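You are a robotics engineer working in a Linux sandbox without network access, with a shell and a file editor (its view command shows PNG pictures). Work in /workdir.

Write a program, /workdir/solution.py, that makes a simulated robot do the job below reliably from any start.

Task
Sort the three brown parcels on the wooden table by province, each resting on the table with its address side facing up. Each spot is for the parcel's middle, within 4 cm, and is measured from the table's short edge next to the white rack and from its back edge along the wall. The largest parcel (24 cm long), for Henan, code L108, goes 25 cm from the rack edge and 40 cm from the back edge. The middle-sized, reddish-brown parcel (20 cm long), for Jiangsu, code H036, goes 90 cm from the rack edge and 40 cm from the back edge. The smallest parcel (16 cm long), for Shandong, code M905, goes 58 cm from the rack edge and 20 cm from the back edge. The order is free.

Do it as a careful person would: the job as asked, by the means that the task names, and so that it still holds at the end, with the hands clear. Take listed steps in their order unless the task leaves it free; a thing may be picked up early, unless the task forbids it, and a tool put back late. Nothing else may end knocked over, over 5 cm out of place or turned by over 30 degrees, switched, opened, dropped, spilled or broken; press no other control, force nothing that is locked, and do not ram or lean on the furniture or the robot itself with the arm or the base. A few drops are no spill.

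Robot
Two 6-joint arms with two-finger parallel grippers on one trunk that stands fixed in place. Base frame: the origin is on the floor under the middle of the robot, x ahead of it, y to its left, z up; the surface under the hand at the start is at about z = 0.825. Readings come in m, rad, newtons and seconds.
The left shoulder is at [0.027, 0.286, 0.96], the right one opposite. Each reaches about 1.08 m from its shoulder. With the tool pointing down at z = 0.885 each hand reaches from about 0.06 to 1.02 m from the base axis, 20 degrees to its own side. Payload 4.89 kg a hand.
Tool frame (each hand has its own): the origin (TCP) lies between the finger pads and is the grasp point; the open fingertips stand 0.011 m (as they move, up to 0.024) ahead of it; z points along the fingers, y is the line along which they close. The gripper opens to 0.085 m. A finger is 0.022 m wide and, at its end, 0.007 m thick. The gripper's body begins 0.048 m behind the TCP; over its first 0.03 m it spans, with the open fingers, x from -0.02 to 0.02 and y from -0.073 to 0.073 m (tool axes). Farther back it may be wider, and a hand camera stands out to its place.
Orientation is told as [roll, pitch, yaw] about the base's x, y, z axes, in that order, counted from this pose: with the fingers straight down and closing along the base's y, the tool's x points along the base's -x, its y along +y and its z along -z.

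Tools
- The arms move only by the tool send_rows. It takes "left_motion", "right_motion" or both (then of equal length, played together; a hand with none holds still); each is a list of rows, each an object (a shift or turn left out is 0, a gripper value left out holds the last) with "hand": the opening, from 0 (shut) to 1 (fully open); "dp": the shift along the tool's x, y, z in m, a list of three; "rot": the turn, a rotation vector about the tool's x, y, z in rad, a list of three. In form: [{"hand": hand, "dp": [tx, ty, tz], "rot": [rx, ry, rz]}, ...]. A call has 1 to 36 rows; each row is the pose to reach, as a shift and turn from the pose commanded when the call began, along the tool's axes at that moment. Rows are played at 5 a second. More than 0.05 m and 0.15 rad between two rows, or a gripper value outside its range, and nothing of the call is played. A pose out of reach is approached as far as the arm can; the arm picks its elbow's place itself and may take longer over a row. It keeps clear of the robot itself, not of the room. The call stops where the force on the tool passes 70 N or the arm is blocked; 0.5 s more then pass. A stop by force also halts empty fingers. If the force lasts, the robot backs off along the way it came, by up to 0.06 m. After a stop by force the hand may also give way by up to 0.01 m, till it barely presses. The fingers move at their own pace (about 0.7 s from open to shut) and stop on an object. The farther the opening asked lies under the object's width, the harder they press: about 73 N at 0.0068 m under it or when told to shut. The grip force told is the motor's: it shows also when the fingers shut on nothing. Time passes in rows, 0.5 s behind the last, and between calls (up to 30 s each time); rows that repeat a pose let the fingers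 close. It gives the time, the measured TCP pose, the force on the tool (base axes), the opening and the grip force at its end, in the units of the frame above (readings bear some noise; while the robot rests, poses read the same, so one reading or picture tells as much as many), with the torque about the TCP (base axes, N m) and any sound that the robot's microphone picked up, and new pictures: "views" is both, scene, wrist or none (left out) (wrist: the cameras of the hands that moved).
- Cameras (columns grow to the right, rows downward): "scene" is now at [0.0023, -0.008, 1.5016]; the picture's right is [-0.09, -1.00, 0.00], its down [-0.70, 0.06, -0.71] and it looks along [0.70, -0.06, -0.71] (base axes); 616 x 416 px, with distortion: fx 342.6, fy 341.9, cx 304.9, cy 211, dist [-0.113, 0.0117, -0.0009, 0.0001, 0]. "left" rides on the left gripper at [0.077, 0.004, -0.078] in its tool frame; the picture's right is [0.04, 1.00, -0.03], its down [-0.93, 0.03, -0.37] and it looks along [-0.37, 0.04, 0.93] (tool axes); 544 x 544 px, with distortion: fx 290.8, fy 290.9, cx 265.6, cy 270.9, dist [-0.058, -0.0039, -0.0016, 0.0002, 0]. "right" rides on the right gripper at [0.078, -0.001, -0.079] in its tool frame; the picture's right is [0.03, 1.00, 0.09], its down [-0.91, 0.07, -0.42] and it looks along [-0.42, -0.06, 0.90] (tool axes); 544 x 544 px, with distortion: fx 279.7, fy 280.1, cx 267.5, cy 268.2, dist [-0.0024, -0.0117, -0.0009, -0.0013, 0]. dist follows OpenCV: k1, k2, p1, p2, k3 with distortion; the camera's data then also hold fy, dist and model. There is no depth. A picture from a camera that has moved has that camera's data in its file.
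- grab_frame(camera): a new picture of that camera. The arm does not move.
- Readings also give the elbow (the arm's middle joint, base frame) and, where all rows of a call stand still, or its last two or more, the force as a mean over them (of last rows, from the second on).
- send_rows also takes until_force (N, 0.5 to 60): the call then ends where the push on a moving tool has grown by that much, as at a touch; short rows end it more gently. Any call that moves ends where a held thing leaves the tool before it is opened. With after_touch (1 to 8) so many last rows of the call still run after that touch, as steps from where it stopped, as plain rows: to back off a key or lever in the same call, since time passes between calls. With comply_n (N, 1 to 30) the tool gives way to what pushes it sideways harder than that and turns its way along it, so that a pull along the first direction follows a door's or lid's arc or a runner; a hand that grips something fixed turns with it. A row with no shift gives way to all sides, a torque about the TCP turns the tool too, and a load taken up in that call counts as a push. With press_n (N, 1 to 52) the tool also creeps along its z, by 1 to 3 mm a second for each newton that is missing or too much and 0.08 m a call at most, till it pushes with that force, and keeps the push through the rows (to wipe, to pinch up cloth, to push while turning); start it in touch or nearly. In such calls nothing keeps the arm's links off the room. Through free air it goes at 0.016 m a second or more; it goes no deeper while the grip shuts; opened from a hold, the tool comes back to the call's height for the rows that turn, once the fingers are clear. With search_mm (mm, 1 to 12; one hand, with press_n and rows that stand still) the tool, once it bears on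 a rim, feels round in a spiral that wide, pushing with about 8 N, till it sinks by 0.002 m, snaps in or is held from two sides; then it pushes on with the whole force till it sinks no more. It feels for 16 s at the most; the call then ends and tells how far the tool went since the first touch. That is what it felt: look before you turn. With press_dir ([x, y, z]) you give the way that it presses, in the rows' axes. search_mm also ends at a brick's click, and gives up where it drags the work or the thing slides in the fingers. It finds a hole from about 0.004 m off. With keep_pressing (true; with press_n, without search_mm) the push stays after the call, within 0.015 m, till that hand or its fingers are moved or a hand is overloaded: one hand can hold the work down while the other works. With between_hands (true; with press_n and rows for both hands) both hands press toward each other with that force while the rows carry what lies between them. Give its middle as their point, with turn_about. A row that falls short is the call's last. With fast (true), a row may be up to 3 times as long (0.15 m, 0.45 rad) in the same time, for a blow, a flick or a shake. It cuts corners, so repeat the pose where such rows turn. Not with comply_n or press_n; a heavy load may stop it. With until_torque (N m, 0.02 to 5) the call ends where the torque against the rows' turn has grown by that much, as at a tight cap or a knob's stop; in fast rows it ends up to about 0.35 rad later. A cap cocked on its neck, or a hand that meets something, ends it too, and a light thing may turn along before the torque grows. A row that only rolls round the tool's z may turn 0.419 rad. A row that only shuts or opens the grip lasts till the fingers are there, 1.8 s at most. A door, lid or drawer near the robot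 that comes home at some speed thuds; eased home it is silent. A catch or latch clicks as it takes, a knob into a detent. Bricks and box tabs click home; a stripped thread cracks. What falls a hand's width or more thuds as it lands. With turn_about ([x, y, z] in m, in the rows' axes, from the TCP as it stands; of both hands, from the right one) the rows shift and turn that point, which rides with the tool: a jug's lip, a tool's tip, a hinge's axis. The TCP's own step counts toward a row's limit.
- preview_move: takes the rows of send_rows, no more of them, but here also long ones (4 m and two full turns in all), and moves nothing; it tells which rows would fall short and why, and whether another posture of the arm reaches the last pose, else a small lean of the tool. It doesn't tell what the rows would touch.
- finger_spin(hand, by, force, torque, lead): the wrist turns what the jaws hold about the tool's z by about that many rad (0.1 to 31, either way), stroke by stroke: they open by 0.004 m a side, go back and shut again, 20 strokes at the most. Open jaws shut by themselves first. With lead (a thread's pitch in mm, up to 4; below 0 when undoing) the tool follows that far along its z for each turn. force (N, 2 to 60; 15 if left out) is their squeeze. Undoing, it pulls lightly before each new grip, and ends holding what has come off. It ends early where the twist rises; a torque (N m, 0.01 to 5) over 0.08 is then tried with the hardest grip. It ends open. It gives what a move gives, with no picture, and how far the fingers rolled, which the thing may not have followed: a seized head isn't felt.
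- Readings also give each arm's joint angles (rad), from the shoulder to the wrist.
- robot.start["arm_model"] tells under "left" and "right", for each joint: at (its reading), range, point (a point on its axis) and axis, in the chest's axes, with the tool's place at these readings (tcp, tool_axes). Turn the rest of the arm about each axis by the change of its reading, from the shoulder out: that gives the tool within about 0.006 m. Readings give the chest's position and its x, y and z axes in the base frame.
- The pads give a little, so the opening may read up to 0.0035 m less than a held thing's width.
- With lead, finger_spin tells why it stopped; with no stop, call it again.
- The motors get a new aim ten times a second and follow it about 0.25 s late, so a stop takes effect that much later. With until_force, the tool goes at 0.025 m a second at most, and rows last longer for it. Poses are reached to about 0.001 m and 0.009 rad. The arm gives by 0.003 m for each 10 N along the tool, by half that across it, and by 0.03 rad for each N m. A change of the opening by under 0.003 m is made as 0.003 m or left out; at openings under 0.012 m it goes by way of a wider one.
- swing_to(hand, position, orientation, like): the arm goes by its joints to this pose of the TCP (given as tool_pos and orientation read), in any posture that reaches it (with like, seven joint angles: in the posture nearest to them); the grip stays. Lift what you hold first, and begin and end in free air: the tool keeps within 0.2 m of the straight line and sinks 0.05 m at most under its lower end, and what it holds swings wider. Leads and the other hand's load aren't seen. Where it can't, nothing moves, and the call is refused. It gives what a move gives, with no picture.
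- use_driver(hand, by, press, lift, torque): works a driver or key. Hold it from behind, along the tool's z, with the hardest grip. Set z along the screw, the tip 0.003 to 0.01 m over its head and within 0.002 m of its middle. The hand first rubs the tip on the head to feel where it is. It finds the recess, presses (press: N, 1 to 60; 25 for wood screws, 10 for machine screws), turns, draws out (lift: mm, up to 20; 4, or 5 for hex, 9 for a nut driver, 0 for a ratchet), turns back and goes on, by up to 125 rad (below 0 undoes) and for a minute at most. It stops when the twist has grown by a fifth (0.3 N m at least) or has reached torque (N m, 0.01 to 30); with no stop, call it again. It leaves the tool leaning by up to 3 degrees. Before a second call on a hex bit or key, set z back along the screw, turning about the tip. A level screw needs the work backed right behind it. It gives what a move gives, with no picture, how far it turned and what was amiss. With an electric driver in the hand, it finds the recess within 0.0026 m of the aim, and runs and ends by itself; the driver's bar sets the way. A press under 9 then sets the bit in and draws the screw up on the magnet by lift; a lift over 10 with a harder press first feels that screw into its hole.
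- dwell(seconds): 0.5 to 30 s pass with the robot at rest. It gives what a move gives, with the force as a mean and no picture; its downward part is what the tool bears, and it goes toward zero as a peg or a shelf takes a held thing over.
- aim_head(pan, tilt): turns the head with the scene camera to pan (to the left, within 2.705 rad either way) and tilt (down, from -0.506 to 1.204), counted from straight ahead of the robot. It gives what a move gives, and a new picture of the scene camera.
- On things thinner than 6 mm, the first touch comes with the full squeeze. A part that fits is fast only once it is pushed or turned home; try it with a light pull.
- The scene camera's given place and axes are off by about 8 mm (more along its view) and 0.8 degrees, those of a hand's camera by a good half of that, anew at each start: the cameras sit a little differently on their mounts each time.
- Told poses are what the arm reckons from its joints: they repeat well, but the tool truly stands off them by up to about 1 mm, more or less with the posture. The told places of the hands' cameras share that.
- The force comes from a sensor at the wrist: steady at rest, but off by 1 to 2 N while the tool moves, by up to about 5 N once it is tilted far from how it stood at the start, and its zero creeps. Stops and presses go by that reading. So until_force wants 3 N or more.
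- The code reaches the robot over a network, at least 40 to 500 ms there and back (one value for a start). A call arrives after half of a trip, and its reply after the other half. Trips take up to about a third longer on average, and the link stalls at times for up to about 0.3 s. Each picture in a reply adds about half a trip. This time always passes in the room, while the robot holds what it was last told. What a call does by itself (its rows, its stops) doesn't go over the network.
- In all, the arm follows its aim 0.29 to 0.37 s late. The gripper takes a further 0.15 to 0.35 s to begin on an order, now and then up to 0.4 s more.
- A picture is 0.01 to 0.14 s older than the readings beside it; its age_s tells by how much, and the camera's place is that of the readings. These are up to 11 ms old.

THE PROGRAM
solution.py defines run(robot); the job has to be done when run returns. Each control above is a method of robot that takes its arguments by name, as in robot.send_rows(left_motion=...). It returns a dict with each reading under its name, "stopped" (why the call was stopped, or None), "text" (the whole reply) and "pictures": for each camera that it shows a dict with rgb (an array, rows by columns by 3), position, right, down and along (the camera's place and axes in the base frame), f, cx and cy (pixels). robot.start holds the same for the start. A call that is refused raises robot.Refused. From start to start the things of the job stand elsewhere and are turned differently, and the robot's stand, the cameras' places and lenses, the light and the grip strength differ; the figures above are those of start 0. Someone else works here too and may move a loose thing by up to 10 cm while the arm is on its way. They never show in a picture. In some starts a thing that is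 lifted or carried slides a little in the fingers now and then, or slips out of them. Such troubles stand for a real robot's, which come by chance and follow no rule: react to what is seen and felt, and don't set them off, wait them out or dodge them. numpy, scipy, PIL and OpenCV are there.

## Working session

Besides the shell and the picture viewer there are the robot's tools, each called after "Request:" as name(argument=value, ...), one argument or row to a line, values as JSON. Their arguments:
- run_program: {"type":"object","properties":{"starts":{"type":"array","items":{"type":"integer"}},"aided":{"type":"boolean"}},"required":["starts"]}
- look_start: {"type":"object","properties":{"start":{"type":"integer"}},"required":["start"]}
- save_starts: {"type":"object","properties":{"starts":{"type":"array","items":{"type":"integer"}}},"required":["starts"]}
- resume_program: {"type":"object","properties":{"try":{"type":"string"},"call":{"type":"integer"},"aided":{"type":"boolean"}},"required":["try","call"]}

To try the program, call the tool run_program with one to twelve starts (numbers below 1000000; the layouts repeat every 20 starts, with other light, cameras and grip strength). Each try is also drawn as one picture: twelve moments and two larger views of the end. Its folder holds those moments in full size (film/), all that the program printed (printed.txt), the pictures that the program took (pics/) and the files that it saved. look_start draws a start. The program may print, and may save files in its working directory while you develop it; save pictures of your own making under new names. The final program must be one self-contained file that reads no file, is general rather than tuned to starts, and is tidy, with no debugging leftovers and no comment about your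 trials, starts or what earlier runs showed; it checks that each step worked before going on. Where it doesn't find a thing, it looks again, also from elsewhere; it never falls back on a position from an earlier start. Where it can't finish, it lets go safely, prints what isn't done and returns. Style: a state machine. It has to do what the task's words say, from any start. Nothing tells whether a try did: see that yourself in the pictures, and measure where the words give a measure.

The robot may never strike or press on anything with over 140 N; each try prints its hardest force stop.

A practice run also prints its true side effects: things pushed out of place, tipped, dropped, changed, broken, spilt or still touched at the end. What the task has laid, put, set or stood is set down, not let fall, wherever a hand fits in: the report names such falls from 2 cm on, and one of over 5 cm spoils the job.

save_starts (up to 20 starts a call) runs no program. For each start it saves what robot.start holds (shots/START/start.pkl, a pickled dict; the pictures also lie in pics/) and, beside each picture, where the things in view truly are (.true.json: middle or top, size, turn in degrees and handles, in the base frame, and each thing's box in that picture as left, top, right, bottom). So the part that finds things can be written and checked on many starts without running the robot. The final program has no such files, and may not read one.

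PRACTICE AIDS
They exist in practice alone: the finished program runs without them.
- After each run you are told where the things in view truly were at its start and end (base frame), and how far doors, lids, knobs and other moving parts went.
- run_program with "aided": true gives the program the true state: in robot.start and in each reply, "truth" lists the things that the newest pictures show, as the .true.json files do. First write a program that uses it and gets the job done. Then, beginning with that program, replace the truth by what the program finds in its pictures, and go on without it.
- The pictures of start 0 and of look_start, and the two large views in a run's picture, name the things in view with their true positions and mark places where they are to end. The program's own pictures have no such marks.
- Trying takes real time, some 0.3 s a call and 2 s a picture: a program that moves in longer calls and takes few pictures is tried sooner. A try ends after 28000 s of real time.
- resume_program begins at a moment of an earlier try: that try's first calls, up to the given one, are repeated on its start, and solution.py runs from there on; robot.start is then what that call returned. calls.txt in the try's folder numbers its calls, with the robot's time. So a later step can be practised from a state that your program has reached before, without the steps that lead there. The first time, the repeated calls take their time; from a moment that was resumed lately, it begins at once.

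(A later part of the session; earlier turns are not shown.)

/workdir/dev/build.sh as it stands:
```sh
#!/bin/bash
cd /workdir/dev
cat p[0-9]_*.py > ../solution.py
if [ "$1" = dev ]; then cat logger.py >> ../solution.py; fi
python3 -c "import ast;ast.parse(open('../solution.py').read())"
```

```bash
cd /workdir/dev && cat p4_machine.py; cat h.py ed.py t5.py; ls ../runs | tail -20
```

```text
# ------------------------------------------------------------------------ the state machine

class State(Enum):
    PARK = auto()
    MEASURE = auto()
    SURVEY = auto()
    PLAN = auto()
    APPROACH = auto()
    LOWER = auto()
    PUSH = auto()
    WITHDRAW = auto()
    FINISH = auto()


class Trouble(Exception):
    """A step did not work out."""


class Sorter:
    """Each state's method does one step, checks it and returns the next state."""

    # Where the hands look from: (toward the robot, to their own side, up, tilt), from the
    # table's middle. The next one is taken after any trouble.
    VIEWPOINTS = ((0.12, 0.28, 0.55, 0.18), (0.16, 0.19, 0.60, 0.20), (0.02, 0.34, 0.52, 0.05))
    LEG = 0.15           # a push pauses for a look after this far

    def __init__(self, robot):
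        self.robot, self.reading = robot, robot.start
        self.arms = {hand: Arm(hand, robot.start) for hand in HANDS}
        self.mounts = {camera: np.zeros(6) for camera in ("scene",) + HANDS}
        self.table = self.room = self.stroke = None
        self.parcels, self.tones, self.snags = {}, {}, []
        self.seen_since_push, self.leeway = False, 0.0
        self.troubles = self.strokes_begun = 0

    def run(self):
        steps = {State.PARK: self.park, State.MEASURE: self.measure, State.SURVEY: self.survey,
                 State.PLAN: self.plan, State.APPROACH: self.approach, State.LOWER: self.lower,
                 State.PUSH: self.push, State.WITHDRAW: self.withdraw}
        state = State.PARK
        while state is not State.FINISH:
            try:
                state = steps[state]()
            except (Trouble, self.robot.Refused) as trouble:
                print(f"{state.name}: {trouble}")
                state = self.after_trouble(state)
        self.report()

    def after_trouble(self, state):
        self.troubles += 1
        if state in (State.APPROACH, State.LOWER, State.PUSH):
            return State.WITHDRAW
        if self.troubles > MAX_TROUBLES:
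            return State.FINISH
        return State.SURVEY if state is State.PLAN else state

    # ---- states

    def park(self):
        """Find the table roughly, and bring both hands high over it, clear of the rack."""
        if self.troubles:
            self.clear_the_view()
        self.table, _ = self.find_table(self.look(), *USUAL_TABLE_HEIGHT)
        unexplored = table_grid(self.table, MAP_CELL)
        self.room = Room(self.table, self.table.beyond_edge(unexplored) < -0.07)
        self.raise_hands()
        middle = self.table.place(self.table.size / 2)
        self.reading = self.robot.aim_head(pan=float(np.arctan2(middle[1], middle[0])), tilt=0.87)
        return State.MEASURE

    def measure(self):
        """Feel the table's height at a bare place, then fix its edges and the cameras' mounts."""
        self.raise_hands()
        views = self.look()
        self.table, self.mounts = self.find_table(views, *USUAL_TABLE_HEIGHT)
        self.take_stock(views)
        self.table, self.mounts = self.find_table(views, self.feel_table(), 0.001)
        self.take_stock(views)
        return State.SURVEY

    def survey(self):
        """See where everything stands now."""
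        self.raise_hands()
        self.take_stock(self.look())
        return State.PLAN

    def plan(self):
        """Choose the next stroke, or finish."""
        names = [name for name in SIZES if self.miss(name) > GOOD_ENOUGH]
        if not names or self.strokes_begun >= MAX_STROKES or self.troubles > MAX_TROUBLES:
            return State.FINISH
        strokes = JobPlanner(self.room, self.arms, self.parcels).next_strokes(names)
        if not strokes:
            if all(self.miss(name) < 0.75 * TOLERANCE for name in names):
                return State.FINISH
            self.leeway = min(self.leeway + MARGIN / 3, MARGIN)
            raise Trouble("no free way for " + ", ".join(names))
        self.stroke = strokes[0]
        self.strokes_begun += 1
        return State.APPROACH

    def approach(self):
        """Bring the fingers just over their place beside the parcel, and see that it's there."""
        stroke = self.stroke
        place, axes = stroke.entry
        self.come_over(stroke.hand, (place + stroke.contact.rise * UP, axes), stroke.contact.opening)
        self.check_scene()
        return State.LOWER

    def lower(self):
        """Go down beside the parcel, feeling for anything in the way."""
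        self.seen_since_push = False
        self.move(self.stroke.hand, [self.stroke.entry], until_force=TOUCH_FORCE)
        return State.PUSH

    def push(self):
        """See that the parcel is in front of the fingers, and push along one leg of the stroke."""
        self.check_scene()
        hand, contact, track = self.stroke.hand, self.stroke.contact, self.stroke.track
        leg = track[np.linalg.norm((track - track[0])[:, :2], axis=1) < self.LEG]
        stopped = self.play(hand, list(zip(*contact.tool(leg))), until_force=PUSH_FORCE)

        reached, parcel = contact.pushed_to(*self.pose(hand)), self.parcels[self.stroke.name]
        ahead = (track - reached)[:, :2] @ plane_axes(reached[2])[0]
        self.parcels[parcel.name] = replace(parcel, xy=reached[:2],
                                            yaw=parcel.yaw + reached[2] - track[0, 2])
        self.stroke = replace(self.stroke, track=np.vstack([reached, track[ahead > 0.004]]))
        if len(self.stroke.track) == 1:
            return State.WITHDRAW
        if ahead[0] > -0.01:
            self.snags.append(self.pose(hand)[0][:2])
            raise Trouble(f"{parcel.name} does not slide on ({stopped})")
        return State.PUSH

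    def withdraw(self):
        """Take the fingers off the parcel's face and over its top."""
        hand, contact = self.stroke.hand, self.stroke.contact
        place, axes = self.pose(hand)
        clear = contact.offset[2] + contact.rise
        if place[2] < clear - 0.005:
            off = place - 0.007 * turn("z", self.stroke.track[0, 2])[:, 0]
            self.move(hand, [(off, axes), (at_height(off[:2], clear), axes)], until_force=JAM_FORCE)
        return State.SURVEY

    def report(self):
        for name in SIZES:
            if not self.seen_since_push:
                print(f"NOT DONE: could not see where {name} stands")
            elif self.miss(name) > TOLERANCE:
                print(f"NOT DONE: {name} is {100 * self.miss(name):.1f} cm from its spot")
            elif not self.parcels[name].label_is_up:
                print(f"NOT DONE: {name} is at its spot, but shows no address on top")
            else:
                print(f"{name}: address up, {100 * self.miss(name):.1f} cm from its spot")

    # ---- looking

    def look(self, close_up=False):
        centres, radii = zip(*(self.arm_balls(hand) for hand in HANDS))
        balls = np.vstack(centres), np.concatenate(radii)
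        views = {camera: View(self.robot.grab_frame(camera=camera)["pictures"][camera], mount,
                              balls, self.tones[camera] if close_up else None)
                 for camera, mount in self.mounts.items()}
        self.tones = {camera: view.tones for camera, view in views.items()}
        return views

    @staticmethod
    def find_table(views, z, z_doubt):
        found = fit_table(views, z, z_doubt)
        if found is None:
            raise Trouble("the table's edges are not in sight")
        return found

    def take_stock(self, views):
        views = list(views.values())
        parcels, agreements = find_parcels(views, self.table)
        unsure = [name for name in SIZES if agreements[name] < SURE]
        if unsure:
            raise Trouble("no clear sight of " + ", ".join(unsure))
        self.parcels, self.seen_since_push = parcels, True
        clutter = find_clutter(views, self.table, parcels, witnesses=1)
        self.room = Room(self.table, clutter, self.snags, self.leeway)

    def check_scene(self):
        """Make sure that the parcels and the other things stand where the plan has them."""
        views = list(self.look(close_up=True).values())
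        for name, parcel in self.parcels.items():
            others = [other for other in self.parcels.values() if other is not parcel]
            if has_moved(parcel, others, views, self.table.z):
                raise Trouble(f"{name} is not where it was expected")
        cells = table_grid(self.table, MAP_CELL)[find_clutter(views, self.table, self.parcels, 2)]
        new = cells[self.room.to_clutter(self.table.local(cells)) > 0.03]
        reach = np.linalg.norm(self.parcels[self.stroke.name].size[:2]) / 2 + MARGIN
        if (cdist(new, self.stroke.track[:, :2]).min(1) < reach).sum() > 20:
            raise Trouble("something new stands near the way")

    def miss(self, name):
        return np.linalg.norm(self.parcels[name].xy - self.table.place(SPOTS[name]))

    # ---- moving

    def pose(self, hand):
        return (np.array(self.reading[f"{hand}_tool_pos"]),
                turn("xyz", self.reading[f"{hand}_orientation"]) @ FINGERS_DOWN)

    def arm_balls(self, hand):
        place, axes = self.pose(hand)
        opening = min(self.reading[f"{hand}_gripper_width"], MAX_OPENING)
        centres, radii = self.arms[hand].balls(place[None], axes, opening)
        return centres[0], radii

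    def play(self, hand, poses, opening=None, **guard):
        """Take a tool through the poses. Gives why it was stopped, or None."""
        places, axes = through([self.pose(hand)] + poses, step=0.005 if guard else 0.03)
        grip = {} if opening is None else {"hand": float(opening / MAX_OPENING)}
        while len(places):
            place, own = self.pose(hand)
            rows = [{"dp": ((p - place) @ own).tolist(),
                     "rot": Rotation.from_matrix(own.T @ a).as_rotvec().tolist(), **grip}
                    for p, a in zip(places[:35], axes[:35])]
            self.reading = self.robot.send_rows(**{f"{hand}_motion": rows + rows[-1:]}, **guard)
            stopped, done = self.reading["stopped"], len(rows)
            if stopped:
                # A parcel that both fingers have touched counts as held; leaving it is no fault.
                if "left the tool" not in stopped:
                    return stopped
                done = np.linalg.norm(places[:done] - self.pose(hand)[0], axis=1).argmin() + 1
            places, axes = places[done:], axes[done:]
        return None

    def move(self, hand, poses, opening=None, **guard):
        """Take a tool through the poses, and make sure that it has arrived."""
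        def short():
            return np.linalg.norm(self.pose(hand)[0] - poses[-1][0])

        stopped = self.play(hand, poses, opening, **guard)
        if not stopped and 0.004 < short() < 0.03:
            stopped = self.play(hand, poses[-1:], **guard)
        if short() > (0.004 if stopped else 0.01):
            self.snags.append(self.pose(hand)[0][:2])
            raise Trouble(f"the {hand} hand fell {100 * short():.1f} cm short ({stopped})")

    def choose_way(self, hand, ways):
        other_arm = self.arm_balls(HANDS[hand == "left"])
        return safest_way(ways, self.arms[hand], self.room, self.parcels.values(), other_arm)

    def travel(self, hand, way, clearances, opening=MAX_OPENING):
        """Move along a way, slowly and feeling on the legs that pass close to something."""
        for pose, clearance in zip(way[1:], clearances):
            guard = {"until_force": JAM_FORCE} if clearance < COMFORT / 2 + self.leeway else {}
            self.move(hand, [pose], opening, **guard)

    def come_over(self, hand, pose, opening=MAX_OPENING):
        """Bring a raised hand down to a pose just over the things on the table."""
        ways = [way[::-1] for way in ways_up(self.arms[hand], pose, self.pose(hand))]
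        way, clearances, free = self.choose_way(hand, ways)
        if not free:
            self.snags.append(pose[0][:2])
            raise Trouble(f"no free way for the {hand} hand")
        self.travel(hand, way, clearances, opening)

    def clear_the_view(self):
        """Without knowing the table: lift the hands that are well off the rack, and turn the head."""
        for hand, arm in self.arms.items():
            place, axes = self.pose(hand)
            if arm.side * (place - arm.base)[1] < 0.2:
                way = [(place + 0.08 * UP, axes), (arm.base + [0.48, 0, 0.35], axes)]
                self.move(hand, way, until_force=JAM_FORCE)
        self.reading = self.robot.aim_head(pan=0.15 * (-1) ** self.troubles, tilt=0.85)

    def raise_hands(self):
        back, aside, up, tilt = self.VIEWPOINTS[self.troubles % len(self.VIEWPOINTS)]
        for hand, arm in self.arms.items():
            xy = self.table.place(self.table.size / 2 + [arm.side * aside, back])
            now, high = self.pose(hand), (at_height(xy, self.table.z + up),
                                          turn("y", -tilt) @ FINGERS_DOWN)
            if np.linalg.norm(now[0] - high[0]) > 0.05:
                ways = [[now, high]] + ways_up(arm, now, high)
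                if self.table.local(now[0])[0] < 0.15 and not self.parcels:
                    ways += ways_round_post(arm, now, high)
                self.travel(hand, *self.choose_way(hand, ways)[:2])

    def feel_table(self):
        """Touch the table lightly where there is the most room. Gives its height."""
        places = table_grid(self.table, 0.03).reshape(-1, 2)
        places = at_height(places[self.table.beyond_edge(places) < -0.1], self.table.z + 0.06)

        def best_place(hand):
            arm = self.arms[hand]
            free = self.room.clearance(*arm.balls(places, FINGERS_DOWN), self.parcels.values())
            worth = (np.minimum(free, 0.12) - (arm.slack(places, FINGERS_DOWN) < 0.05)
                     - 0.1 * np.linalg.norm((places - self.pose(hand)[0])[:, :2], axis=1)
                     - self.room.snags_near(places[:, :2]))
            return worth.max(), hand, places[worth.argmax()]

        _, hand, place = max(best_place(hand) for hand in HANDS)
        over = place, FINGERS_DOWN
        self.come_over(hand, over)
        touched = self.play(hand, [(place - 0.1 * UP, FINGERS_DOWN)], until_force=TOUCH_FORCE)
        height = self.pose(hand)[0][2] - fingertip_reach(MAX_OPENING)
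        self.move(hand, [over])
        if not touched or abs(height - self.table.z) > 0.04:
            raise Trouble("the table was not felt where it is seen")
        return height


def run(robot):
    Sorter(robot).run()
import glob,time,sys
exec(''.join(open(f).read() for f in sorted(glob.glob('/workdir/dev/p[0-9]_*.py'))))
from common import load,save,tile,tframe,pickle
def mkviews(r,start,mounts=None):
    arms={h:Arm(h,start) for h in HANDS}
    B=[arms[h].balls(np.array([r[h+'_tool_pos']]),turn('xyz',r[h+'_orientation'])@FINGERS_DOWN,min(r[h+'_gripper_width'],.085)) for h in HANDS]
    balls=np.vstack([b[0][0] for b in B]),np.concatenate([b[1] for b in B])
    return {c:View(p,mounts[c] if mounts else np.zeros(6),balls) for c,p in r['pictures'].items()}
def true_table(s):
    o,A=tframe(load(s%20)[1]); return Table(o[:2],np.arctan2(A[0,1],A[0,0]),np.array([1.2,.702]),o[2])
def true_parcels(t):
    out={}
    for x in t:
        if x['name']=='parcel':
            n=min(SIZES,key=lambda n:abs(SIZES[n][0]-max(x['size']))); out[n]=Parcel(n,np.array(SIZES[n]),np.array(x['centre'][:2]),np.radians(x['yaw']+90),np.append(-np.array(SIZES[n][:2]),SIZES[n][:2])/3)
    return {n:out[n] for n in SIZES if n in out}
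def paint(v):
    im=cv2.applyColorMap(np.clip(v.pale*200+20,0,255).astype(np.uint8),cv2.COLORMAP_TURBO)[...,::-1].copy(); im[~v.usable]//=2; return im
def logviews(e): return {c:View(p,e['mounts'][c],e['balls'],e['tones'][c] if e['who']=='check_scene' and 'tones' in e else None) for c,p in e['pics'].items()}
def logparcels(e): return {n:Parcel(**p) for n,p in e['parcels'].items()}
def draw(v,P,tb,im=None):
    im=paint(v) if im is None else im
    for p in P.values():
        q=np.round(v.project(p.corners(tb.z))).astype(np.int32); cv2.polylines(im,[q[4:],cv2.convexHull(q)],True,(255,255,255))
        l=at_height(placed(p.label[None][:, [[2, 3], [0, 3], [0, 1], [2, 1]]],p.pose[None]),tb.z+p.size[2])[0]
        cv2.polylines(im,[np.round(v.project(l)).astype(np.int32)],True,(0,0,0))
    return im
import json
def all_things(s):
    out={}
    for f in glob.glob(f'/workdir/shots/{s}/pics/*.true.json'):
        for x in json.load(open(f))['things']: out[x['name'],tuple(x['size'])]=x
    return list(out.values())
def sub(f,a,b):
    s=open(f).read(); assert s.count(a)==1,(f,a,s.count(a)); open(f,'w').write(s.replace(a,b))
def between(f,a,b,new):
    s=open(f).read(); assert s.count(a)==1,(f,a,s.count(a)); i=s.index(a); j=s.index(b,i) if b else len(s); open(f,'w').write(s[:i]+new+s[j:])
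from t3 import *
for s in eval(sys.argv[1]):
  d,_=load(s); V=mkviews(d,d); f=fit_table(V,*USUAL_TABLE_HEIGHT); T,TP,D=real(s)
  if f is None: print(s,'NO TABLE'); continue
  tb=f[0]; room=Room(tb,tb.beyond_edge(table_grid(tb,MAP_CELL))<-0.07); troom=Room(T,clut(T,D))
  arms={h:Arm(h,d) for h in HANDS}; P={h:(np.array(d[h+'_tool_pos']),turn('xyz',d[h+'_orientation'])@FINGERS_DOWN) for h in HANDS}
  out='%d corner %s z %d'%(s,(1000*T.local(tb.corner)).astype(int),1000*(tb.z-T.z)); bad=np.abs(T.local(tb.corner)).max()>.03
  for h,arm in arms.items():
    now=P[h]; high=at_height(tb.place(tb.size/2+[arm.side*.28,.12]),tb.z+.55),turn('y',-.18)@FINGERS_DOWN
    ways=[[now,high]]+ways_up(arm,now,high)
    if tb.local(now[0])[0]<.15: ways+=ways_round_post(arm,now,high)
    o=HANDS[h=='left']; c,r=arms[o].balls(P[o][0][None],P[o][1])
    w,cl,ok=safest_way(ways,arm,room,[],(c[0],r)); P[h]=high
    tc=safest_way([w],arm,troom,TP.values(),(c[0],r))[1]
    if tc.min()<.01 or not ok: bad=True; out+=' | %s uvz %s way%s %s %s true %s'%(h,np.r_[T.local(now[0]),now[0][2]-T.z].round(2),[i for i,x in enumerate(ways) if x is w],ok,int(cl.min()*1000),(tc*1000).astype(int))
  if bad: print(out,flush=True)
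019_start7
019_start8
019_start9
020_start13
020_start33
020_start53
020_start73
021_start13
022_start0
022_start111
022_start117
022_start125
022_start144
022_start158
026_start150
026_start185
026_start900001
026_start900002
026_start900003
026_start900006
```

```bash
cd /workdir/runs && cat 026_start900003/printed.txt | cut -c1-220 | head -30; echo; cat 026_start900006/printed.txt | cut -c1-400; ls 026_start900006 026_start900006/film; head -c 3000 026_start900003/calls.txt
```

```text
PARK: forced
PARK: the right hand fell 26.3 cm short (stopped in row 24 (right hand): the force on the tool change)
PARK: the right hand fell 24.2 cm short (stopped in row 11 (right hand): the force on the tool change)
PARK: the right hand fell 23.4 cm short (stopped in row 7 (right hand): the force on the tool changed)
PARK: the right hand fell 22.7 cm short (stopped in row 7 (right hand): the force on the tool changed)
PARK: the right hand fell 22.6 cm short (stopped in row 4 (right hand): the force on the tool changed)
PARK: the right hand fell 22.4 cm short (stopped in row 4 (right hand): the force on the tool changed)
PARK: the right hand fell 22.2 cm short (stopped in row 5 (right hand): the force on the tool changed)
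PARK: the right hand fell 22.1 cm short (stopped in row 4 (right hand): the force on the tool changed)
PARK: the right hand fell 22.0 cm short (stopped in row 3 (right hand): the force on the tool changed)
PARK: the right hand fell 21.9 cm short (stopped in row 4 (right hand): the force on the tool changed)
PARK: the right hand fell 21.8 cm short (stopped in row 4 (right hand): the force on the tool changed)
PARK: the right hand fell 21.7 cm short (stopped in row 4 (right hand): the force on the tool changed)
PARK: the right hand fell 21.6 cm short (stopped in row 4 (right hand): the force on the tool changed)
PARK: the right hand fell 21.7 cm short (stopped in row 3 (right hand): the force on the tool changed)
PARK: the right hand fell 21.6 cm short (stopped in row 4 (right hand): the force on the tool changed)
PARK: the right hand fell 21.6 cm short (stopped in row 3 (right hand): the force on the tool changed)
NOT DONE: could not see where Henan L108 stands
NOT DONE: could not see where Jiangsu H036 stands
NOT DONE: could not see where Shandong M905 stands

PARK: forced
  t66 est H(4,-4,0) J(5,-2,0) S(3,-3,0) -> H r 11cm/9 tilt16 cpu1 [stop [-0.1, -0.8, 0.4]] [stop [-0.6, -1.0, 0.5]] [stop [-0.9, -1.0, 0.7]] [stop [-0.7, -0.7, 0.7]] [stop [-0.4, -0.9, 0.5]] PUSH: Henan L108 does not slide on (stopped in row 6 (right hand): the force on the tool changed)
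  t111 est H(3,-5,0) J(4,-2,0) S(3,-3,0) -> H r 19cm/28 tilt25 cpu0 [stop [0.4, -0.7, 2.5]] [stop [0.2, -0.8, 2.0]] [stop [-0.3, -1.4, 2.4]] [stop [0.4, -1.2, 2.2]] [stop [0.1, -1.2, 1.9]] [stop [-0.4, -1.0, 2.3]] [stop [-0.3, -1.4, 1.9]] PUSH: Henan L108 does not slide on (stopped in row 4 (right hand): the force on the tool changed)
  t160 est H(3,-4,-1) J(4,-1,0) S(3,-3,0) -> H r 9cm/-8 tilt0 cpu1 [stop [0.1, -0.1, -0.2]] end H(7,-4,0) F8
  t207 est H(3,-4,-1) J(5,-1,0) S(3,-3,0) -> H r 11cm/-9 tilt0 cpu1 [stop [-0.5, 0.3, 0.4]] [stop [0.0, 0.2, 0.1]] end H(-3,3,0) F5
  t259 est H(3,-4,0) J(4,-1,0) S(4,-3,0) -> S l 7cm/0 tilt0 cpu0 [stop [-0.6, -0.4, -0.3]] end S(2,0,0) F7
  t292 est H(3,-4,0) J(4,-1,0) S(4,-4,1) -> J l 7cm/0 tilt0 cpu0 [stop [-0.9, -0.6, -0.3]] [stop [-0.6, -1.0, 0.4]] end J(3,-2,0) F6
  t335 est H(3,-3,0) J(4,-2,0) S(4,-4,0) -> J l 23cm/33 tilt11 cpu0 [stop [1.3, -3.3, 0.6]] [stop [1.4, -3.2, 2.1]] PUSH: Jiangsu H036 does not slide on (stopped in row 7 (left hand): the force on the tool changed )
  t370 est H(4,-4,-1) J(4,-1,0) S(3,-4,0) -> J l 4cm/0 tilt0 cpu0 end J(6,-3,0) F5
  t401 est H(4,-3,-1) J(4,-3,0) S(3,-4,0) -> J l 22cm/13 tilt0 cpu0 [stop [1.2, -0.7, -0.8]] [stop [-0.2, -0.7, -1.0]] PUSH: Jiangsu H036 does not slide on (stopped in row 6 (left hand): the force on the tool changed )
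  t434 est H(4,-4,0) J(5,0,0) S(4,-4,0) -> J l 4cm/0 tilt0 cpu0 [stop [-1.3, -0.2, -0.7]] end J(4,-2,0) F7
  t467 est H(4,-4,0) J(4,-1,0) S(4,-4,0) -> J l 1cm/0 tilt0 cpu0 end J(3,-2,0) F7
  t498 est H(4,-3,0) J(4,-1,0) S(4,-3,0) -> J l 22cm/-13 tilt0 cpu0 [stop [0.1, -0.8, -0.8]] [stop [0.2, -2.1, -1.2]] PUSH: Jiangsu H036 does not slide on (stopped in row 6 (left hand): the force on the tool changed )
  t531 est H(3,-3,0) J(4,-1,0) S(3,-3,1) -> J l 2cm/-5 tilt0 cpu1 [stop [-4.8, 0.5, 0.4]] PUSH: Jiangsu H036 does not slide on (stopped in row 8 (left hand): the force on the tool changed )
  t564 est H(5,-3,-1) J(5,-2,0) S(4,-3,0) -> J l 11cm/22 tilt0 cpu1 end J(-3,0,0) F11
  t603 est H(4,-3,-1) J(5,-3,1) S(3,-4,0) -> J l 22cm/1 tilt16 cpu0 [stop [1.0, -0.5, 1.0]] [stop [1.1, -1.5, 1.7]] PUSH: Jiangsu H036 does not slide on (stopped in row 6 (left hand): the force on the tool changed )
  t638 est H(4,-4,0) J(4,0,-1) S(4,-4,0) -> J l 22cm/7 tilt0 cpu0 [stop [0.9, -0.1, 0.1]] [stop [1.4, -1.1, -0.1]] PUSH: Jiangsu H036 does not slide on (stopped in row 6 (left hand): the force on the tool changed )
  t678 est H(3,-4,0) J(5,-1,1) S(4,-4,1) -> J l 2cm/5 tilt0 cpu0 end J(4,0,0) F7
  t711 est H(3,-4,0) J(5,-1,0) S(4,-4,1) -> J l 1cm/-1 tilt0 cpu0 end J(5,0,0) F9
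  t744 est H(3,-4,0) J(7,-1,0) S(4,-4,1) -> J l 23cm/13 tilt0 cpu0 [stop [1.6, -2.2, -0.2]] [stop [0.5, -1.2, 0.0]] PUSH: Jiangsu H036 does not slide on (stopped in row 6 (left hand): the force on the tool changed )
  t782 est H(4,-3,-1) J(4,-2,0) S(3,-4,1) -> J l 22cm/12 tilt0 cpu0 [stop [0.7, -0.1, -1.0]] [stop [0.8, -0.8, -1.2]] PUSH: Jiangsu H036 does not slide on (stopped in row 6 (left hand): the force on the tool changed )
  t824 est H(4,-4,0) J(3,0,0) S(4,-4,0) -> J l 22cm/14 tilt0 cpu0 [stop [1.3, -2.2, -0.3]] [stop [1.3, 0.0, -0.5]] PUSH: Jiangsu H036 does not slide on (stopped in row 6 (left hand): the force on the tool changed )
  t865 est H(3,-4,0) J(4,-1,0) S(3,-4,1) -> J l 2cm/5 tilt0 cpu0 [stop [-4.8, -1.7, 0.8]] PUSH: Jiangsu H036 does not slide on (stopped in row 8 (left hand): the force on the tool changed )
  t913 est H(4,-3,-1) J(4,-3,0) S(3,-4,0) -> J l 2cm/5 tilt0 cpu0 [stop [-3.0, -1.5, -1.7]] PUSH: Jiangsu H036 does not slide on (stopped in row 8 (left hand): the force on the tool changed )
  t946 est H(4,-4,0) J(3,0,0) S(4,-4,0) -> J l 22cm/16 tilt0 cpu0 [stop [0.5, 0.3, -0.7]] [stop [0.1, 0.3, -1.1]] PUSH: Jiangsu H036 does not slide on (stopped in row 6 (left hand): the force on the tool changed )
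  t986 est H(3,-4,0) J(5,-1,0) S(4,-4,1) -> J l 22cm/15 tilt0 cpu0 [stop [1.7, -1.3, 0.1]] [stop [1.3, -2.2, -0.9]] PUSH: Jiangsu H036 does not slide on (stopped in row 6 (left hand): the force on the tool changed )
  t1027 est H(4,-4,-1) J(5,-2,0) S(4,-4,0) -> J l 22cm/13 tilt0 cpu0 [stop [0.5, -1.6, -0.2]] [stop [0.0, -0.5, -1.3]] PUSH: Jiangsu H036 does not slide on (stopped in row 7 (left hand): the force on the tool changed )
  t1068 est H(4,-4,0) J(2,0,0) S(4,-4,0) 
Henan L108: address up, 1.1 cm from its spot
NOT DONE: Jiangsu H036 is 22.4 cm from its spot
NOT DONE: Shandong M905 is 16.6 cm from its spot
026_start900006:
calls.txt
film
film.png
log.pkl
pics
printed.txt
solution.py

026_start900006/film:
00_0s.png
01_247s.png
02_483s.png
03_616s.png
04_711s.png
05_765s.png
06_848s.png
07_929s.png
08_969s.png
09_1007s.png
10_1048s.png
11_1069s.png
1 0.2 s grab_frame
2 0.5 s grab_frame
3 0.8 s grab_frame
4 9.1 s send_rows
5 16.8 s send_rows
6 22.2 s send_rows
7 29.8 s send_rows
8 32.7 s send_rows
9 40.6 s send_rows
10 42.6 s send_rows
11 50.5 s send_rows
12 52.7 s send_rows
13 60.4 s send_rows
14 61.8 s send_rows
15 69.7 s send_rows
16 71.3 s send_rows
17 78.9 s send_rows
18 80.5 s send_rows
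19 88.4 s send_rows
20 90.0 s send_rows
21 97.8 s send_rows
22 99.2 s send_rows
23 106.8 s send_rows
24 108.4 s send_rows
25 116.3 s send_rows
26 117.9 s send_rows
27 125.8 s send_rows
28 127.2 s send_rows
29 134.9 s send_rows
30 136.3 s send_rows
31 144.2 s send_rows
32 145.6 s send_rows
33 154.3 s send_rows
34 155.8 s send_rows
35 163.4 s send_rows
36 164.9 s send_rows
```

```bash
cd /workdir/dev && mkdir -p bak4 && cp p*_*.py logger.py bak4/ && ./build.sh && cat t3.py common.py t10.py
```

```text
from h import *
def clut(T,discs):
    g=table_grid(T,MAP_CELL); m=np.zeros(g.shape[:2],bool)
    for c,r in discs:
        for k,rr in((0,r+.003),(.03,r*.75)): m|=np.linalg.norm(g-c-k*unit(c-[.3,0]),axis=-1)<rr
    return m
def simulate(T,P,discs,d,rng=None):
    arms={h:Arm(h,d) for h in HANDS}; room=Room(T,clut(T,discs)); out=''
    for it in range(25 if rng else 8):
        todo=[n for n in P if np.linalg.norm(P[n].xy-T.place(SPOTS[n]))>(GOOD_ENOUGH if rng else 0.028)]
        if not todo: return True,out
        S=JobPlanner(room,arms,P).next_strokes(todo)
        if not S: return all(np.linalg.norm(P[n].xy-T.place(SPOTS[n]))<.03 for n in P),out+' STUCK '+str([n[0] for n in todo])
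        out+=' '+S[0].name[0]+':'; P=dict(P)
        for s in S[:1] if rng else S:
            L=np.linalg.norm((s.track[-1]-s.track[0])[:2]); a=s.track[-1,2]-s.track[0,2]
            out+='%s%d/%d/%d,'%(s.hand[0],100*L,np.degrees(a),np.degrees(s.contact.tilt))
            e=rng.normal(size=3)*[.002,.002+.04*L,.03] if rng else np.zeros(3)
            P[s.name]=replace(P[s.name],xy=s.track[-1,:2]+e[:2]@plane_axes(s.track[-1,2]),yaw=P[s.name].yaw+a+e[2])
    return False,out
def real(s):
    D={}
    for k in(0,100,120,140):
        for x in all_things(s%20+k):
            if x['name'] not in('parcel','wooden table') and 'centre' in x: D[x['name']]=(np.array(x['centre'][:2]),x['size'][0]/2)
    if s%20==18: D['p']=(np.array([.93,.364]),.04)
    return true_table(s),true_parcels(load(s%20)[1]),list(D.values())
def rim(p): f=p.corners(0)[:4,:2]; return np.linspace(f,np.roll(f,1,0),8).reshape(-1,2)
def fake(s):
    rng=np.random.default_rng(s); T=true_table(int(rng.integers(20))); P={}
    for n,(lo,hi) in zip(SIZES,(((.1,.08),(.6,.45)),((.62,.07),(1.12,.55)),((.42,.12),(.82,.66)))):
        while 1:
            p=Parcel(n,np.array(SIZES[n]),T.place(rng.uniform(lo,hi)),rng.uniform(0,3.14),np.zeros(4))
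            if T.beyond_edge(rim(p)).max()<-.01 and all(box_distance(*o.excess(rim(p))).min()>.03 for o in P.values()): break
        P[n]=p
    D=[]
    for r in rng.permutation([.056,.026,.04])[:rng.integers(0,4)]:
        for _ in range(200):
            uv=rng.uniform([.07,.07],[1.15,.62]); c=T.place(uv)
            if all(box_distance(*o.excess(c))>r+.06 for o in P.values()) and all(np.linalg.norm(uv-q)>r+m for q,m in zip(SPOTS.values(),(.17,.14,.12))) and all(np.linalg.norm(c-k)>r+q+.05 for k,q in D) and all(cdist(c[None],np.linspace(o.xy,T.place(SPOTS[n]),20)).min()>r+.1 for n,o in P.items()): D.append((c,r)); break
    return T,P,D
if __name__=='__main__':
  d=load(0)[0]
  for s in range(int(sys.argv[1]),int(sys.argv[2])):
    t0=time.time()
    print(s,*simulate(*(real(s) if s<1000 else fake(s)),d,np.random.default_rng(s) if sys.argv[3:] else None),round(time.time()-t0),flush=True)
import pickle,json,numpy as np,cv2
class Cam:
    def __init__(s,p):
        s.pos=np.array(p['position'],float); s.R=np.array([p['right'],p['down'],p['along']],float)
        s.K=np.array([[p['f'],0,p['cx']],[0,p.get('fy',p['f']),p['cy']],[0,0,1]]); s.d=np.array(p.get('dist',np.zeros(5)),float); s.rgb=p.get('rgb')
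    def proj(s,P):
        c=(np.asarray(P,float)-s.pos)@s.R.T
        z=np.maximum(c[...,2],1e-3);x=c[...,0]/z;y=c[...,1]/z;r=x*x+y*y;k1,k2,p1,p2,k3=s.d
        g=1+k1*r+k2*r*r+k3*r**3
        g=np.where(r>3.0,10,g)
        return np.stack([s.K[0,0]*(x*g+2*p1*x*y+p2*(r+2*x*x))+s.K[0,2],s.K[1,1]*(y*g+p1*(r+2*y*y)+2*p2*x*y)+s.K[1,2]],-1)
    def ray(s,uv):
        uv=np.asarray(uv,float); n=cv2.undistortPointsIter(uv.reshape(-1,1,2),s.K,s.d,None,None,(3,50,1e-8)).reshape(-1,2)
        return (np.c_[n,np.ones(len(n))]@s.R).reshape(uv.shape[:-1]+(3,))
    def hit(s,uv,z):
        d=s.ray(uv); return s.pos+d*((z-s.pos[2])/d[...,2])[...,None]
    def warp(s,P):
        m=s.proj(P).astype(np.float32); return cv2.remap(s.rgb,m[...,0],m[...,1],cv2.INTER_LINEAR)
def load(s):
    return pickle.load(open(f'/workdir/shots/{s}/start.pkl','rb')),json.load(open(f'/workdir/shots/{s}/pics/000_scene.true.json'))['things']
def tframe(t):
    T=[x for x in t if x['name']=='wooden table'][0]; a=np.radians(T['yaw']+90)
    ex=np.array([np.cos(a),np.sin(a),0]); ey=np.array([-np.sin(a),np.cos(a),0])
    o=np.array(T['top'])+ex*0.352-ey*0.601
    return o,np.array([ey,-ex,[0,0,1]])   # u from rack edge, v from back edge
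def save(n,im): cv2.imwrite('/workdir/dev/'+n,np.ascontiguousarray(im[:,:,::-1]))
def tile(ims,n):
    H=max(i.shape[0] for i in ims);W=max(i.shape[1] for i in ims)
    g=[np.pad(i if i.ndim==3 else np.dstack([i]*3),((0,H-i.shape[0]),(0,W-i.shape[1]),(0,0))) for i in ims]
    while len(g)%n: g.append(g[0]*0)
    return np.vstack([np.hstack(g[i:i+n]) for i in range(0,len(g),n)])
from t3 import *
from why import why
HT={56:.23,26:.19,40:.10}
def hull(T,P,discs):
    g=at_height(table_grid(T,MAP_CELL),T.z); eyes=[np.array([0,0,1.5])]+[at_height(T.place(T.size/2+[s*.28,.21]),T.z+.61) for s in(1,-1)]
    wood=np.zeros(g.shape[:2],bool); some=wood.copy()
    for e in eyes:
        hid=np.any([p.hides(g,e,T.z) for p in P.values()],0); b=np.zeros_like(hid)
        for c,r in discs:
            H=HT[min(HT,key=lambda k:abs(k-1000*r))]; w=(e-g)[...,:2]*H/(e[2]-T.z); t=np.clip(((c-g[...,:2])*w).sum(-1)/(w*w).sum(-1),0,1)
            b|=np.linalg.norm(g[...,:2]+t[...,None]*w-c,axis=-1)<r+.003
        wood|=~hid&~b; some|=~hid&b
    return ndimage.binary_opening(~wood&some&(T.beyond_edge(g)<-.01),np.ones((4,4)))
def physics(T,p,s,rho,others,discs):
    c=s.contact; tr=np.vstack([arcs(s.track[0],[0.],np.array([-s.gap]))[0],s.track]); x=p.pose.copy()
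    k=np.linspace(0,len(tr)-1,5*len(tr)); tr=np.stack([np.interp(k,np.arange(len(tr)),tr[:,i]) for i in range(3)],1)
    face=round((tr[0,2]-x[2])/(np.pi/2)); dep,wid=np.roll(p.size[:2],face)
    tips=np.array([[0,y*(c.opening/2+.0035),fingertip_reach(c.opening)-.01] for y in(-1,1)])@c.axes.T+c.offset; loc=np.array([[-dep/2,y] for y in tips[:,1]]); worst=1
    def imp(pt,n,d):
        r=pt-x[:2]; m=r[0]*n[1]-r[1]*n[0]; l=d/(1+m*m/rho**2); x[:2]+=l*n; x[2]+=l*m/rho**2
    for t in tr:
        F=placed(loc[None],t[None])[0]
        for _ in range(4):
            for f in F:
                A=plane_axes(x[2]+face*np.pi/2); q=A@(f-x[:2])
                if q[0]>-dep/2 and abs(q[1])<wid/2: imp(f,A[0],q[0]+dep/2)
            for q in box_corners(x[None],p.size,0)[0,:4,:2]:
                v=T.local(q)[1]+.004
                if v<0: imp(q,plane_axes(T.yaw)[1],-v)
        p=replace(p,xy=x[:2].copy(),yaw=x[2])
        worst=min([worst]+[box_distance(*p.excess(c_))-r for c_,r in discs])
    return p,worst
def shove(T,P,D,rng):
    for _ in range(300):
        n=rng.choice(list(P)); p=replace(P[n],xy=P[n].xy+rng.uniform(.04,.1)*plane_axes(rng.uniform(0,7))[0])
        if T.beyond_edge(rim(p)).max()<0 and all(box_distance(*o.excess(rim(p))).min()>.01 for o in P.values() if o.name!=n) and all(box_distance(*p.excess(c))>r+.01 for c,r in D): return {**P,n:p}
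def trial(s,arms):
    rng=np.random.default_rng(s); T,P,D=real(s) if s<1000 else fake(s)
    if 100<=s<1000: P=shove(T,P,D,rng)
    bias=rng.normal(size=2)*.003; out=''; nud=NUD; k=rng.uniform(.7,1.05); worst=1
    for it in range(30):
        E={n:replace(p,xy=p.xy+bias+rng.normal(size=2)*.001,yaw=p.yaw+np.radians(b+rng.normal())) for (n,p),b in zip(P.items(),(-1.5,0,.5))}
        todo=[n for n in P if np.linalg.norm(E[n].xy-T.place(SPOTS[n]))>GOOD_ENOUGH]
        if not todo: return 'ok',it,round(1000*worst),out
        cl=hull(T,E,D); room=Room(T,cl,(),nud)
        S=JobPlanner(room,arms,E).next_strokes(todo)
        if not S:
            if all(np.linalg.norm(E[n].xy-T.place(SPOTS[n]))<.03 for n in P): return 'ok',it,round(1000*worst),out
            if nud<.0119: nud+=.004; out+=' N'; continue
            pickle.dump((vars(T),{n:vars(p) for n,p in E.items()},cl,todo),open(f'/tmp/stuck{s}.pkl','wb'))
            return 'STUCK',it,round(1000*worst),out+str([n[0] for n in todo])
        st=S[0]; p=P[st.name]; P=dict(P)
        P[st.name],w=physics(T,p,st,k*p.size[0]/2,None,D); worst=min(worst,w)
        out+=' %s%s%d/%d'%(st.name[0],'n' if st.contact.opening<.03 else '',100*np.linalg.norm((st.track[-1]-st.track[0])[:2]),np.degrees(st.track[-1,2]-st.track[0,2]))
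    return 'LOOP',it,round(1000*worst),out
NUD=False
if __name__=='__main__':
  d=load(0)[0]; arms={h:Arm(h,d) for h in HANDS}; NUD=len(sys.argv)>2
  for s in eval(sys.argv[1]):
    t0=time.time(); print(s,*trial(s,arms),'t%d'%(time.time()-t0),flush=True)
```

View /workdir/runs/026_start900006/film.png

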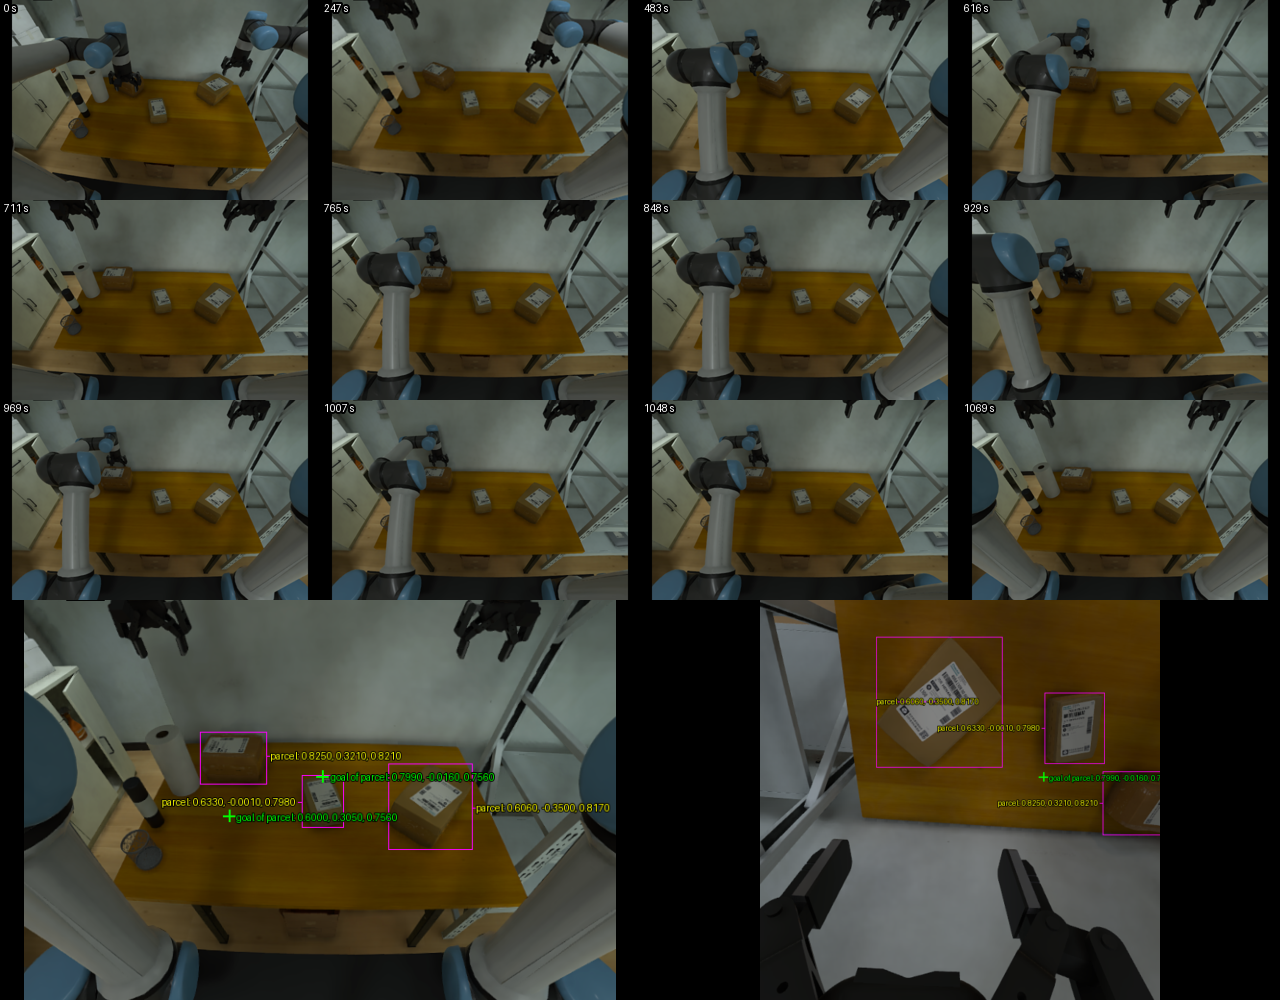

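```bash
cd /workdir/runs && awk '{print}' 026_start900006/calls.txt | sed -n 150,260p | tr '\n' ';'; grep -h "F[0-9]" 02[2-6]*/printed.txt | grep -o "F[0-9]*" | sort | uniq -c; grep -c "\[stop" 0[12]*/printed.txt
```

```text
150 270.4 s grab_frame;151 275.4 s send_rows;152 275.5 s grab_frame;153 275.6 s grab_frame;154 275.6 s grab_frame;155 280.4 s send_rows;156 280.5 s grab_frame;157 280.6 s grab_frame;158 280.6 s grab_frame;159 282.6 s send_rows;160 287.7 s send_rows;161 291.9 s send_rows;162 291.9 s grab_frame;163 292.0 s grab_frame;164 292.1 s grab_frame;165 304.2 s send_rows;166 309.9 s send_rows;167 310.2 s grab_frame;168 310.3 s grab_frame;169 310.4 s grab_frame;170 313.4 s send_rows;171 313.5 s grab_frame;172 313.6 s grab_frame;173 313.7 s grab_frame;174 316.4 s send_rows;175 316.5 s grab_frame;176 316.6 s grab_frame;177 316.6 s grab_frame;178 318.9 s send_rows;179 318.9 s grab_frame;180 319.0 s grab_frame;181 319.1 s grab_frame;182 322.2 s send_rows;183 325.6 s send_rows;184 331.3 s send_rows;185 335.2 s send_rows;186 335.3 s grab_frame;187 335.4 s grab_frame;188 335.6 s grab_frame;189 346.4 s send_rows;190 348.1 s send_rows;191 348.2 s grab_frame;192 348.3 s grab_frame;193 348.4 s grab_frame;194 351.7 s send_rows;195 351.7 s grab_frame;196 351.8 s grab_frame;197 351.9 s grab_frame;198 354.8 s send_rows;199 354.8 s grab_frame;200 354.9 s grab_frame;201 355.0 s grab_frame;202 357.2 s send_rows;203 360.1 s send_rows;204 363.3 s send_rows;205 368.0 s send_rows;206 369.7 s send_rows;207 369.8 s grab_frame;208 369.9 s grab_frame;209 369.9 s grab_frame;210 380.5 s send_rows;211 381.8 s send_rows;212 381.9 s grab_frame;213 381.9 s grab_frame;214 382.0 s grab_frame;215 385.3 s send_rows;216 385.4 s grab_frame;217 385.4 s grab_frame;218 385.5 s grab_frame;219 389.4 s send_rows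;220 392.7 s send_rows;221 395.9 s send_rows;222 400.6 s send_rows;223 400.6 s grab_frame;224 400.7 s grab_frame;225 400.8 s grab_frame;226 410.7 s send_rows;227 412.4 s send_rows;228 412.4 s grab_frame;229 412.5 s grab_frame;230 412.6 s grab_frame;231 415.9 s send_rows;232 415.9 s grab_frame;233 416.0 s grab_frame;234 416.1 s grab_frame;235 418.8 s send_rows;236 418.9 s grab_frame;237 418.9 s grab_frame;238 419.0 s grab_frame;239 421.0 s send_rows;240 424.1 s send_rows;241 427.3 s send_rows;242 431.2 s send_rows;243 433.8 s send_rows;244 433.8 s grab_frame;245 433.9 s grab_frame;246 434.0 s grab_frame;247 444.3 s send_rows;248 445.6 s send_rows;249 445.7 s grab_frame;250 445.8 s grab_frame;251 445.8 s grab_frame;252 449.1 s send_rows;253 449.2 s grab_frame;254 449.2 s grab_frame;255 449.3 s grab_frame;256 452.7 s send_rows;257 452.7 s grab_frame;258 452.8 s grab_frame;259 452.9 s grab_frame;260 455.0 s send_rows;      2 F0
     30 F1
      1 F11
     10 F2
      4 F3
      5 F4
      4 F5
      3 F6
      4 F7
      3 F8
      2 F9
010_start7/printed.txt:0
011_start0/printed.txt:0
011_start13/printed.txt:0
011_start17/printed.txt:0
011_start6/printed.txt:0
012_start17/printed.txt:0
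013_start1/printed.txt:0
013_start13/printed.txt:0
013_start2/printed.txt:0
013_start3/printed.txt:2
013_start4/printed.txt:0
013_start5/printed.txt:0
014_start18/printed.txt:0
014_start38/printed.txt:0
014_start58/printed.txt:0
018_start11/printed.txt:0
018_start12/printed.txt:0
018_start13/printed.txt:0
018_start5/printed.txt:2
019_start10/printed.txt:0
019_start14/printed.txt:0
019_start15/printed.txt:0
019_start16/printed.txt:0
019_start19/printed.txt:0
019_start7/printed.txt:0
019_start8/printed.txt:0
019_start9/printed.txt:0
020_start13/printed.txt:0
020_start33/printed.txt:0
020_start53/printed.txt:0
020_start73/printed.txt:0
021_start13/printed.txt:0
022_start0/printed.txt:1
022_start111/printed.txt:0
022_start117/printed.txt:0
022_start125/printed.txt:1
022_start144/printed.txt:0
022_start158/printed.txt:0
026_start150/printed.txt:0
026_start185/printed.txt:0
026_start900001/printed.txt:0
026_start900002/printed.txt:1
026_start900003/printed.txt:0
026_start900006/printed.txt:21
```

```bash
cd /workdir && cat > solution.py <<'E'
import numpy as np
from scipy.spatial.transform import Rotation as R
def run(robot):
    r=robot.start
    def tr(r):
        return [(np.round(x['centre'],4).tolist(),x['yaw'],x['tilt']) for x in r.get('truth',[]) if x['name']=='parcel' and abs(max(x['size'])-.205)<.015]
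    print(r['left_tool_pos'],r['left_orientation'],r['left_ft_force'],tr(r))
    A=R.from_euler('xyz',r['left_orientation']).as_matrix()@np.diag([-1,1,-1.])
    s=np.sign(-A[0,0])
    for i in range(12):
        r=robot.send_rows(left_motion=[{'dp':[s*.004,0,0]}]*2,until_force=40)
        print(i,r['left_tool_pos'],r['left_ft_force'],r['left_torque'],tr(r),r['stopped'])
    for i in range(3):
        r=robot.send_rows(left_motion=[{'dp':[s*.005*k,0,0]} for k in range(1,8)],until_force=24 if i else 40)
        print(i,r['left_tool_pos'],r['left_ft_force'],r['left_torque'],tr(r),r['stopped'])
    print(r['text'])
E
```

```text
(no output)
```

Request:
resume_program(
  try="026_start900006",
  call=235,
  aided=true,
)

```text
start 900006: the program ran to its end; ended at 438 s after 15 calls; force stops 1, the hardest at 76 N; side effects: parcel jiangsu tipped; parcel jiangsu is still touched; picture: runs/027_start900006/film.png
truly, at the start (base frame, m): parcel middle [0.85, -0.343, 0.817], turned 45.0 degrees; wooden table top [0.646, 0.007, 0.76], turned -90.0 degrees; parcel middle [0.859, 0.316, 0.821], turned -29.0 degrees; parcel middle [0.616, 0.071, 0.798], turned 103.0 degrees; roll of bin bags middle [0.562, 0.55, 0.855], turned -72.0 degrees; kitchen roll middle [0.739, 0.505, 0.875], turned 88.0 degrees; pen pot middle [0.423, 0.523, 0.809], turned -63.0 degrees
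truly, at the end (base frame, m): parcel middle [0.606, -0.35, 0.817], turned 49.0 degrees; parcel middle [0.749, 0.251, 0.852], turned -29.0 degrees; parcel middle [0.633, -0.001, 0.798], turned 103.0 degrees; kitchen roll middle [0.739, 0.505, 0.875], turned 88.0 degrees; roll of bin bags middle [0.562, 0.55, 0.855], turned -72.0 degrees
 0.829], -29.0, 7)] None
3 [0.8627, 0.1892, 0.8851] [18.0, -8.9, 15.2] [0.04, -0.04, 0.03] [([0.797, 0.225, 0.83], -29.0, 9)] None
4 [0.8599, 0.1906, 0.8882] [21.3, -10.8, 19.9] [0.01, 0.02, 0.04] [([0.796, 0.226, 0.832], -29.0, 10)] None
5 [0.8577, 0.1916, 0.8904] [24.0, -11.5, 23.9] [-0.06, 0.03, 0.06] [([0.794, 0.226, 0.833], -29.0, 11)] None
6 [0.8547, 0.1934, 0.8933] [25.8, -13.6, 28.6] [-0.08, 0.01, 0.07] [([0.793, 0.227, 0.834], -29.0, 12)] None
7 [0.8525, 0.1946, 0.8956] [27.5, -15.7, 32.4] [0.01, 0.04, 0.1] [([0.791, 0.228, 0.835], -29.0, 14)] None
8 [0.8493, 0.1962, 0.8984] [29.8, -15.7, 37.0] [-0.03, 0.0, 0.08] [([0.789, 0.229, 0.837], -29.0, 15)] None
9 [0.8462, 0.1978, 0.9008] [31.8, -17.5, 41.0] [-0.01, 0.14, 0.12] [([0.788, 0.23, 0.838], -29.0, 16)] None
10 [0.8442, 0.1989, 0.9026] [32.5, -17.9, 43.9] [-0.07, 0.16, 0.11] [([0.786, 0.231, 0.839], -29.0, 17)] None
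11 [0.8405, 0.2009, 0.9055] [34.7, -19.0, 50.5] [-0.04, 0.21, 0.12] [([0.784, 0.232, 0.84], -29.0, 19)] None
0 [0.8349, 0.2045, 0.9109] [2.4, -2.1, 3.4] [0.02, -0.08, 0.01] [([0.78, 0.234, 0.842], -29.0, 22)] stopped in row 4 (left hand): the force on the tool passed its limit at 76 N (the readings are from after the stop); the commanded pose is now the measured one
1 [0.8167, 0.2144, 0.9231] [0.7, -1.4, 2.6] [-0.02, -0.11, -0.01] [([0.77, 0.24, 0.847], -29.0, 30)] stopped in row 7 (left hand): the force on the tool changed by as much as was asked; the commanded pose now lies on the row's line, as far along as the tool got
2 [0.7867, 0.2298, 0.9271] [2.1, -2.9, 12.2] [0.12, 0.06, 0.0] [([0.749, 0.251, 0.852], -29.0, 45)] None
time: 437.6
left_tool_pos: [0.7867, 0.2298, 0.9271]
left_orientation: [0.012, -0.075, -0.496]
left_ft_force: [2.1, -2.9, 12.2]
left_torque: [0.12, 0.06, 0.0]
left_gripper_width: 0.0864
left_finger_force: 3.8
left_joint angles: [0.07, 0.642, 0.0, 1.292, 2.007, 1.552, -0.424]
left_elbow: [0.314, 0.395, 1.3001]
right_tool_pos: [0.4829, -0.1861, 1.3608]
right_orientation: [-0.001, -0.197, -0.001]
right_ft_force: [-0.5, -0.7, 0.3]
right_torque: [0.12, -0.06, 0.05]
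right_gripper_width: 0.0851
right_finger_force: 0.1
right_joint angles: [0.251, -0.038, 0.0, 1.091, 1.243, 1.621, 0.248]
right_elbow: [0.043, -0.4171, 1.3849]
left joints allow a turn about the tool's z of: [2.618, -3.491]
chest position: [-0.0001, -0.0001, 0.96]
chest axes: [[1.0, 0.0, 0.0003], [0.0, 1.0, 0.0001], [-0.0003, -0.0001, 1.0]]
head pan, tilt: [0.005, 0.869]
stops so far: 1, the hardest at 76 N
```

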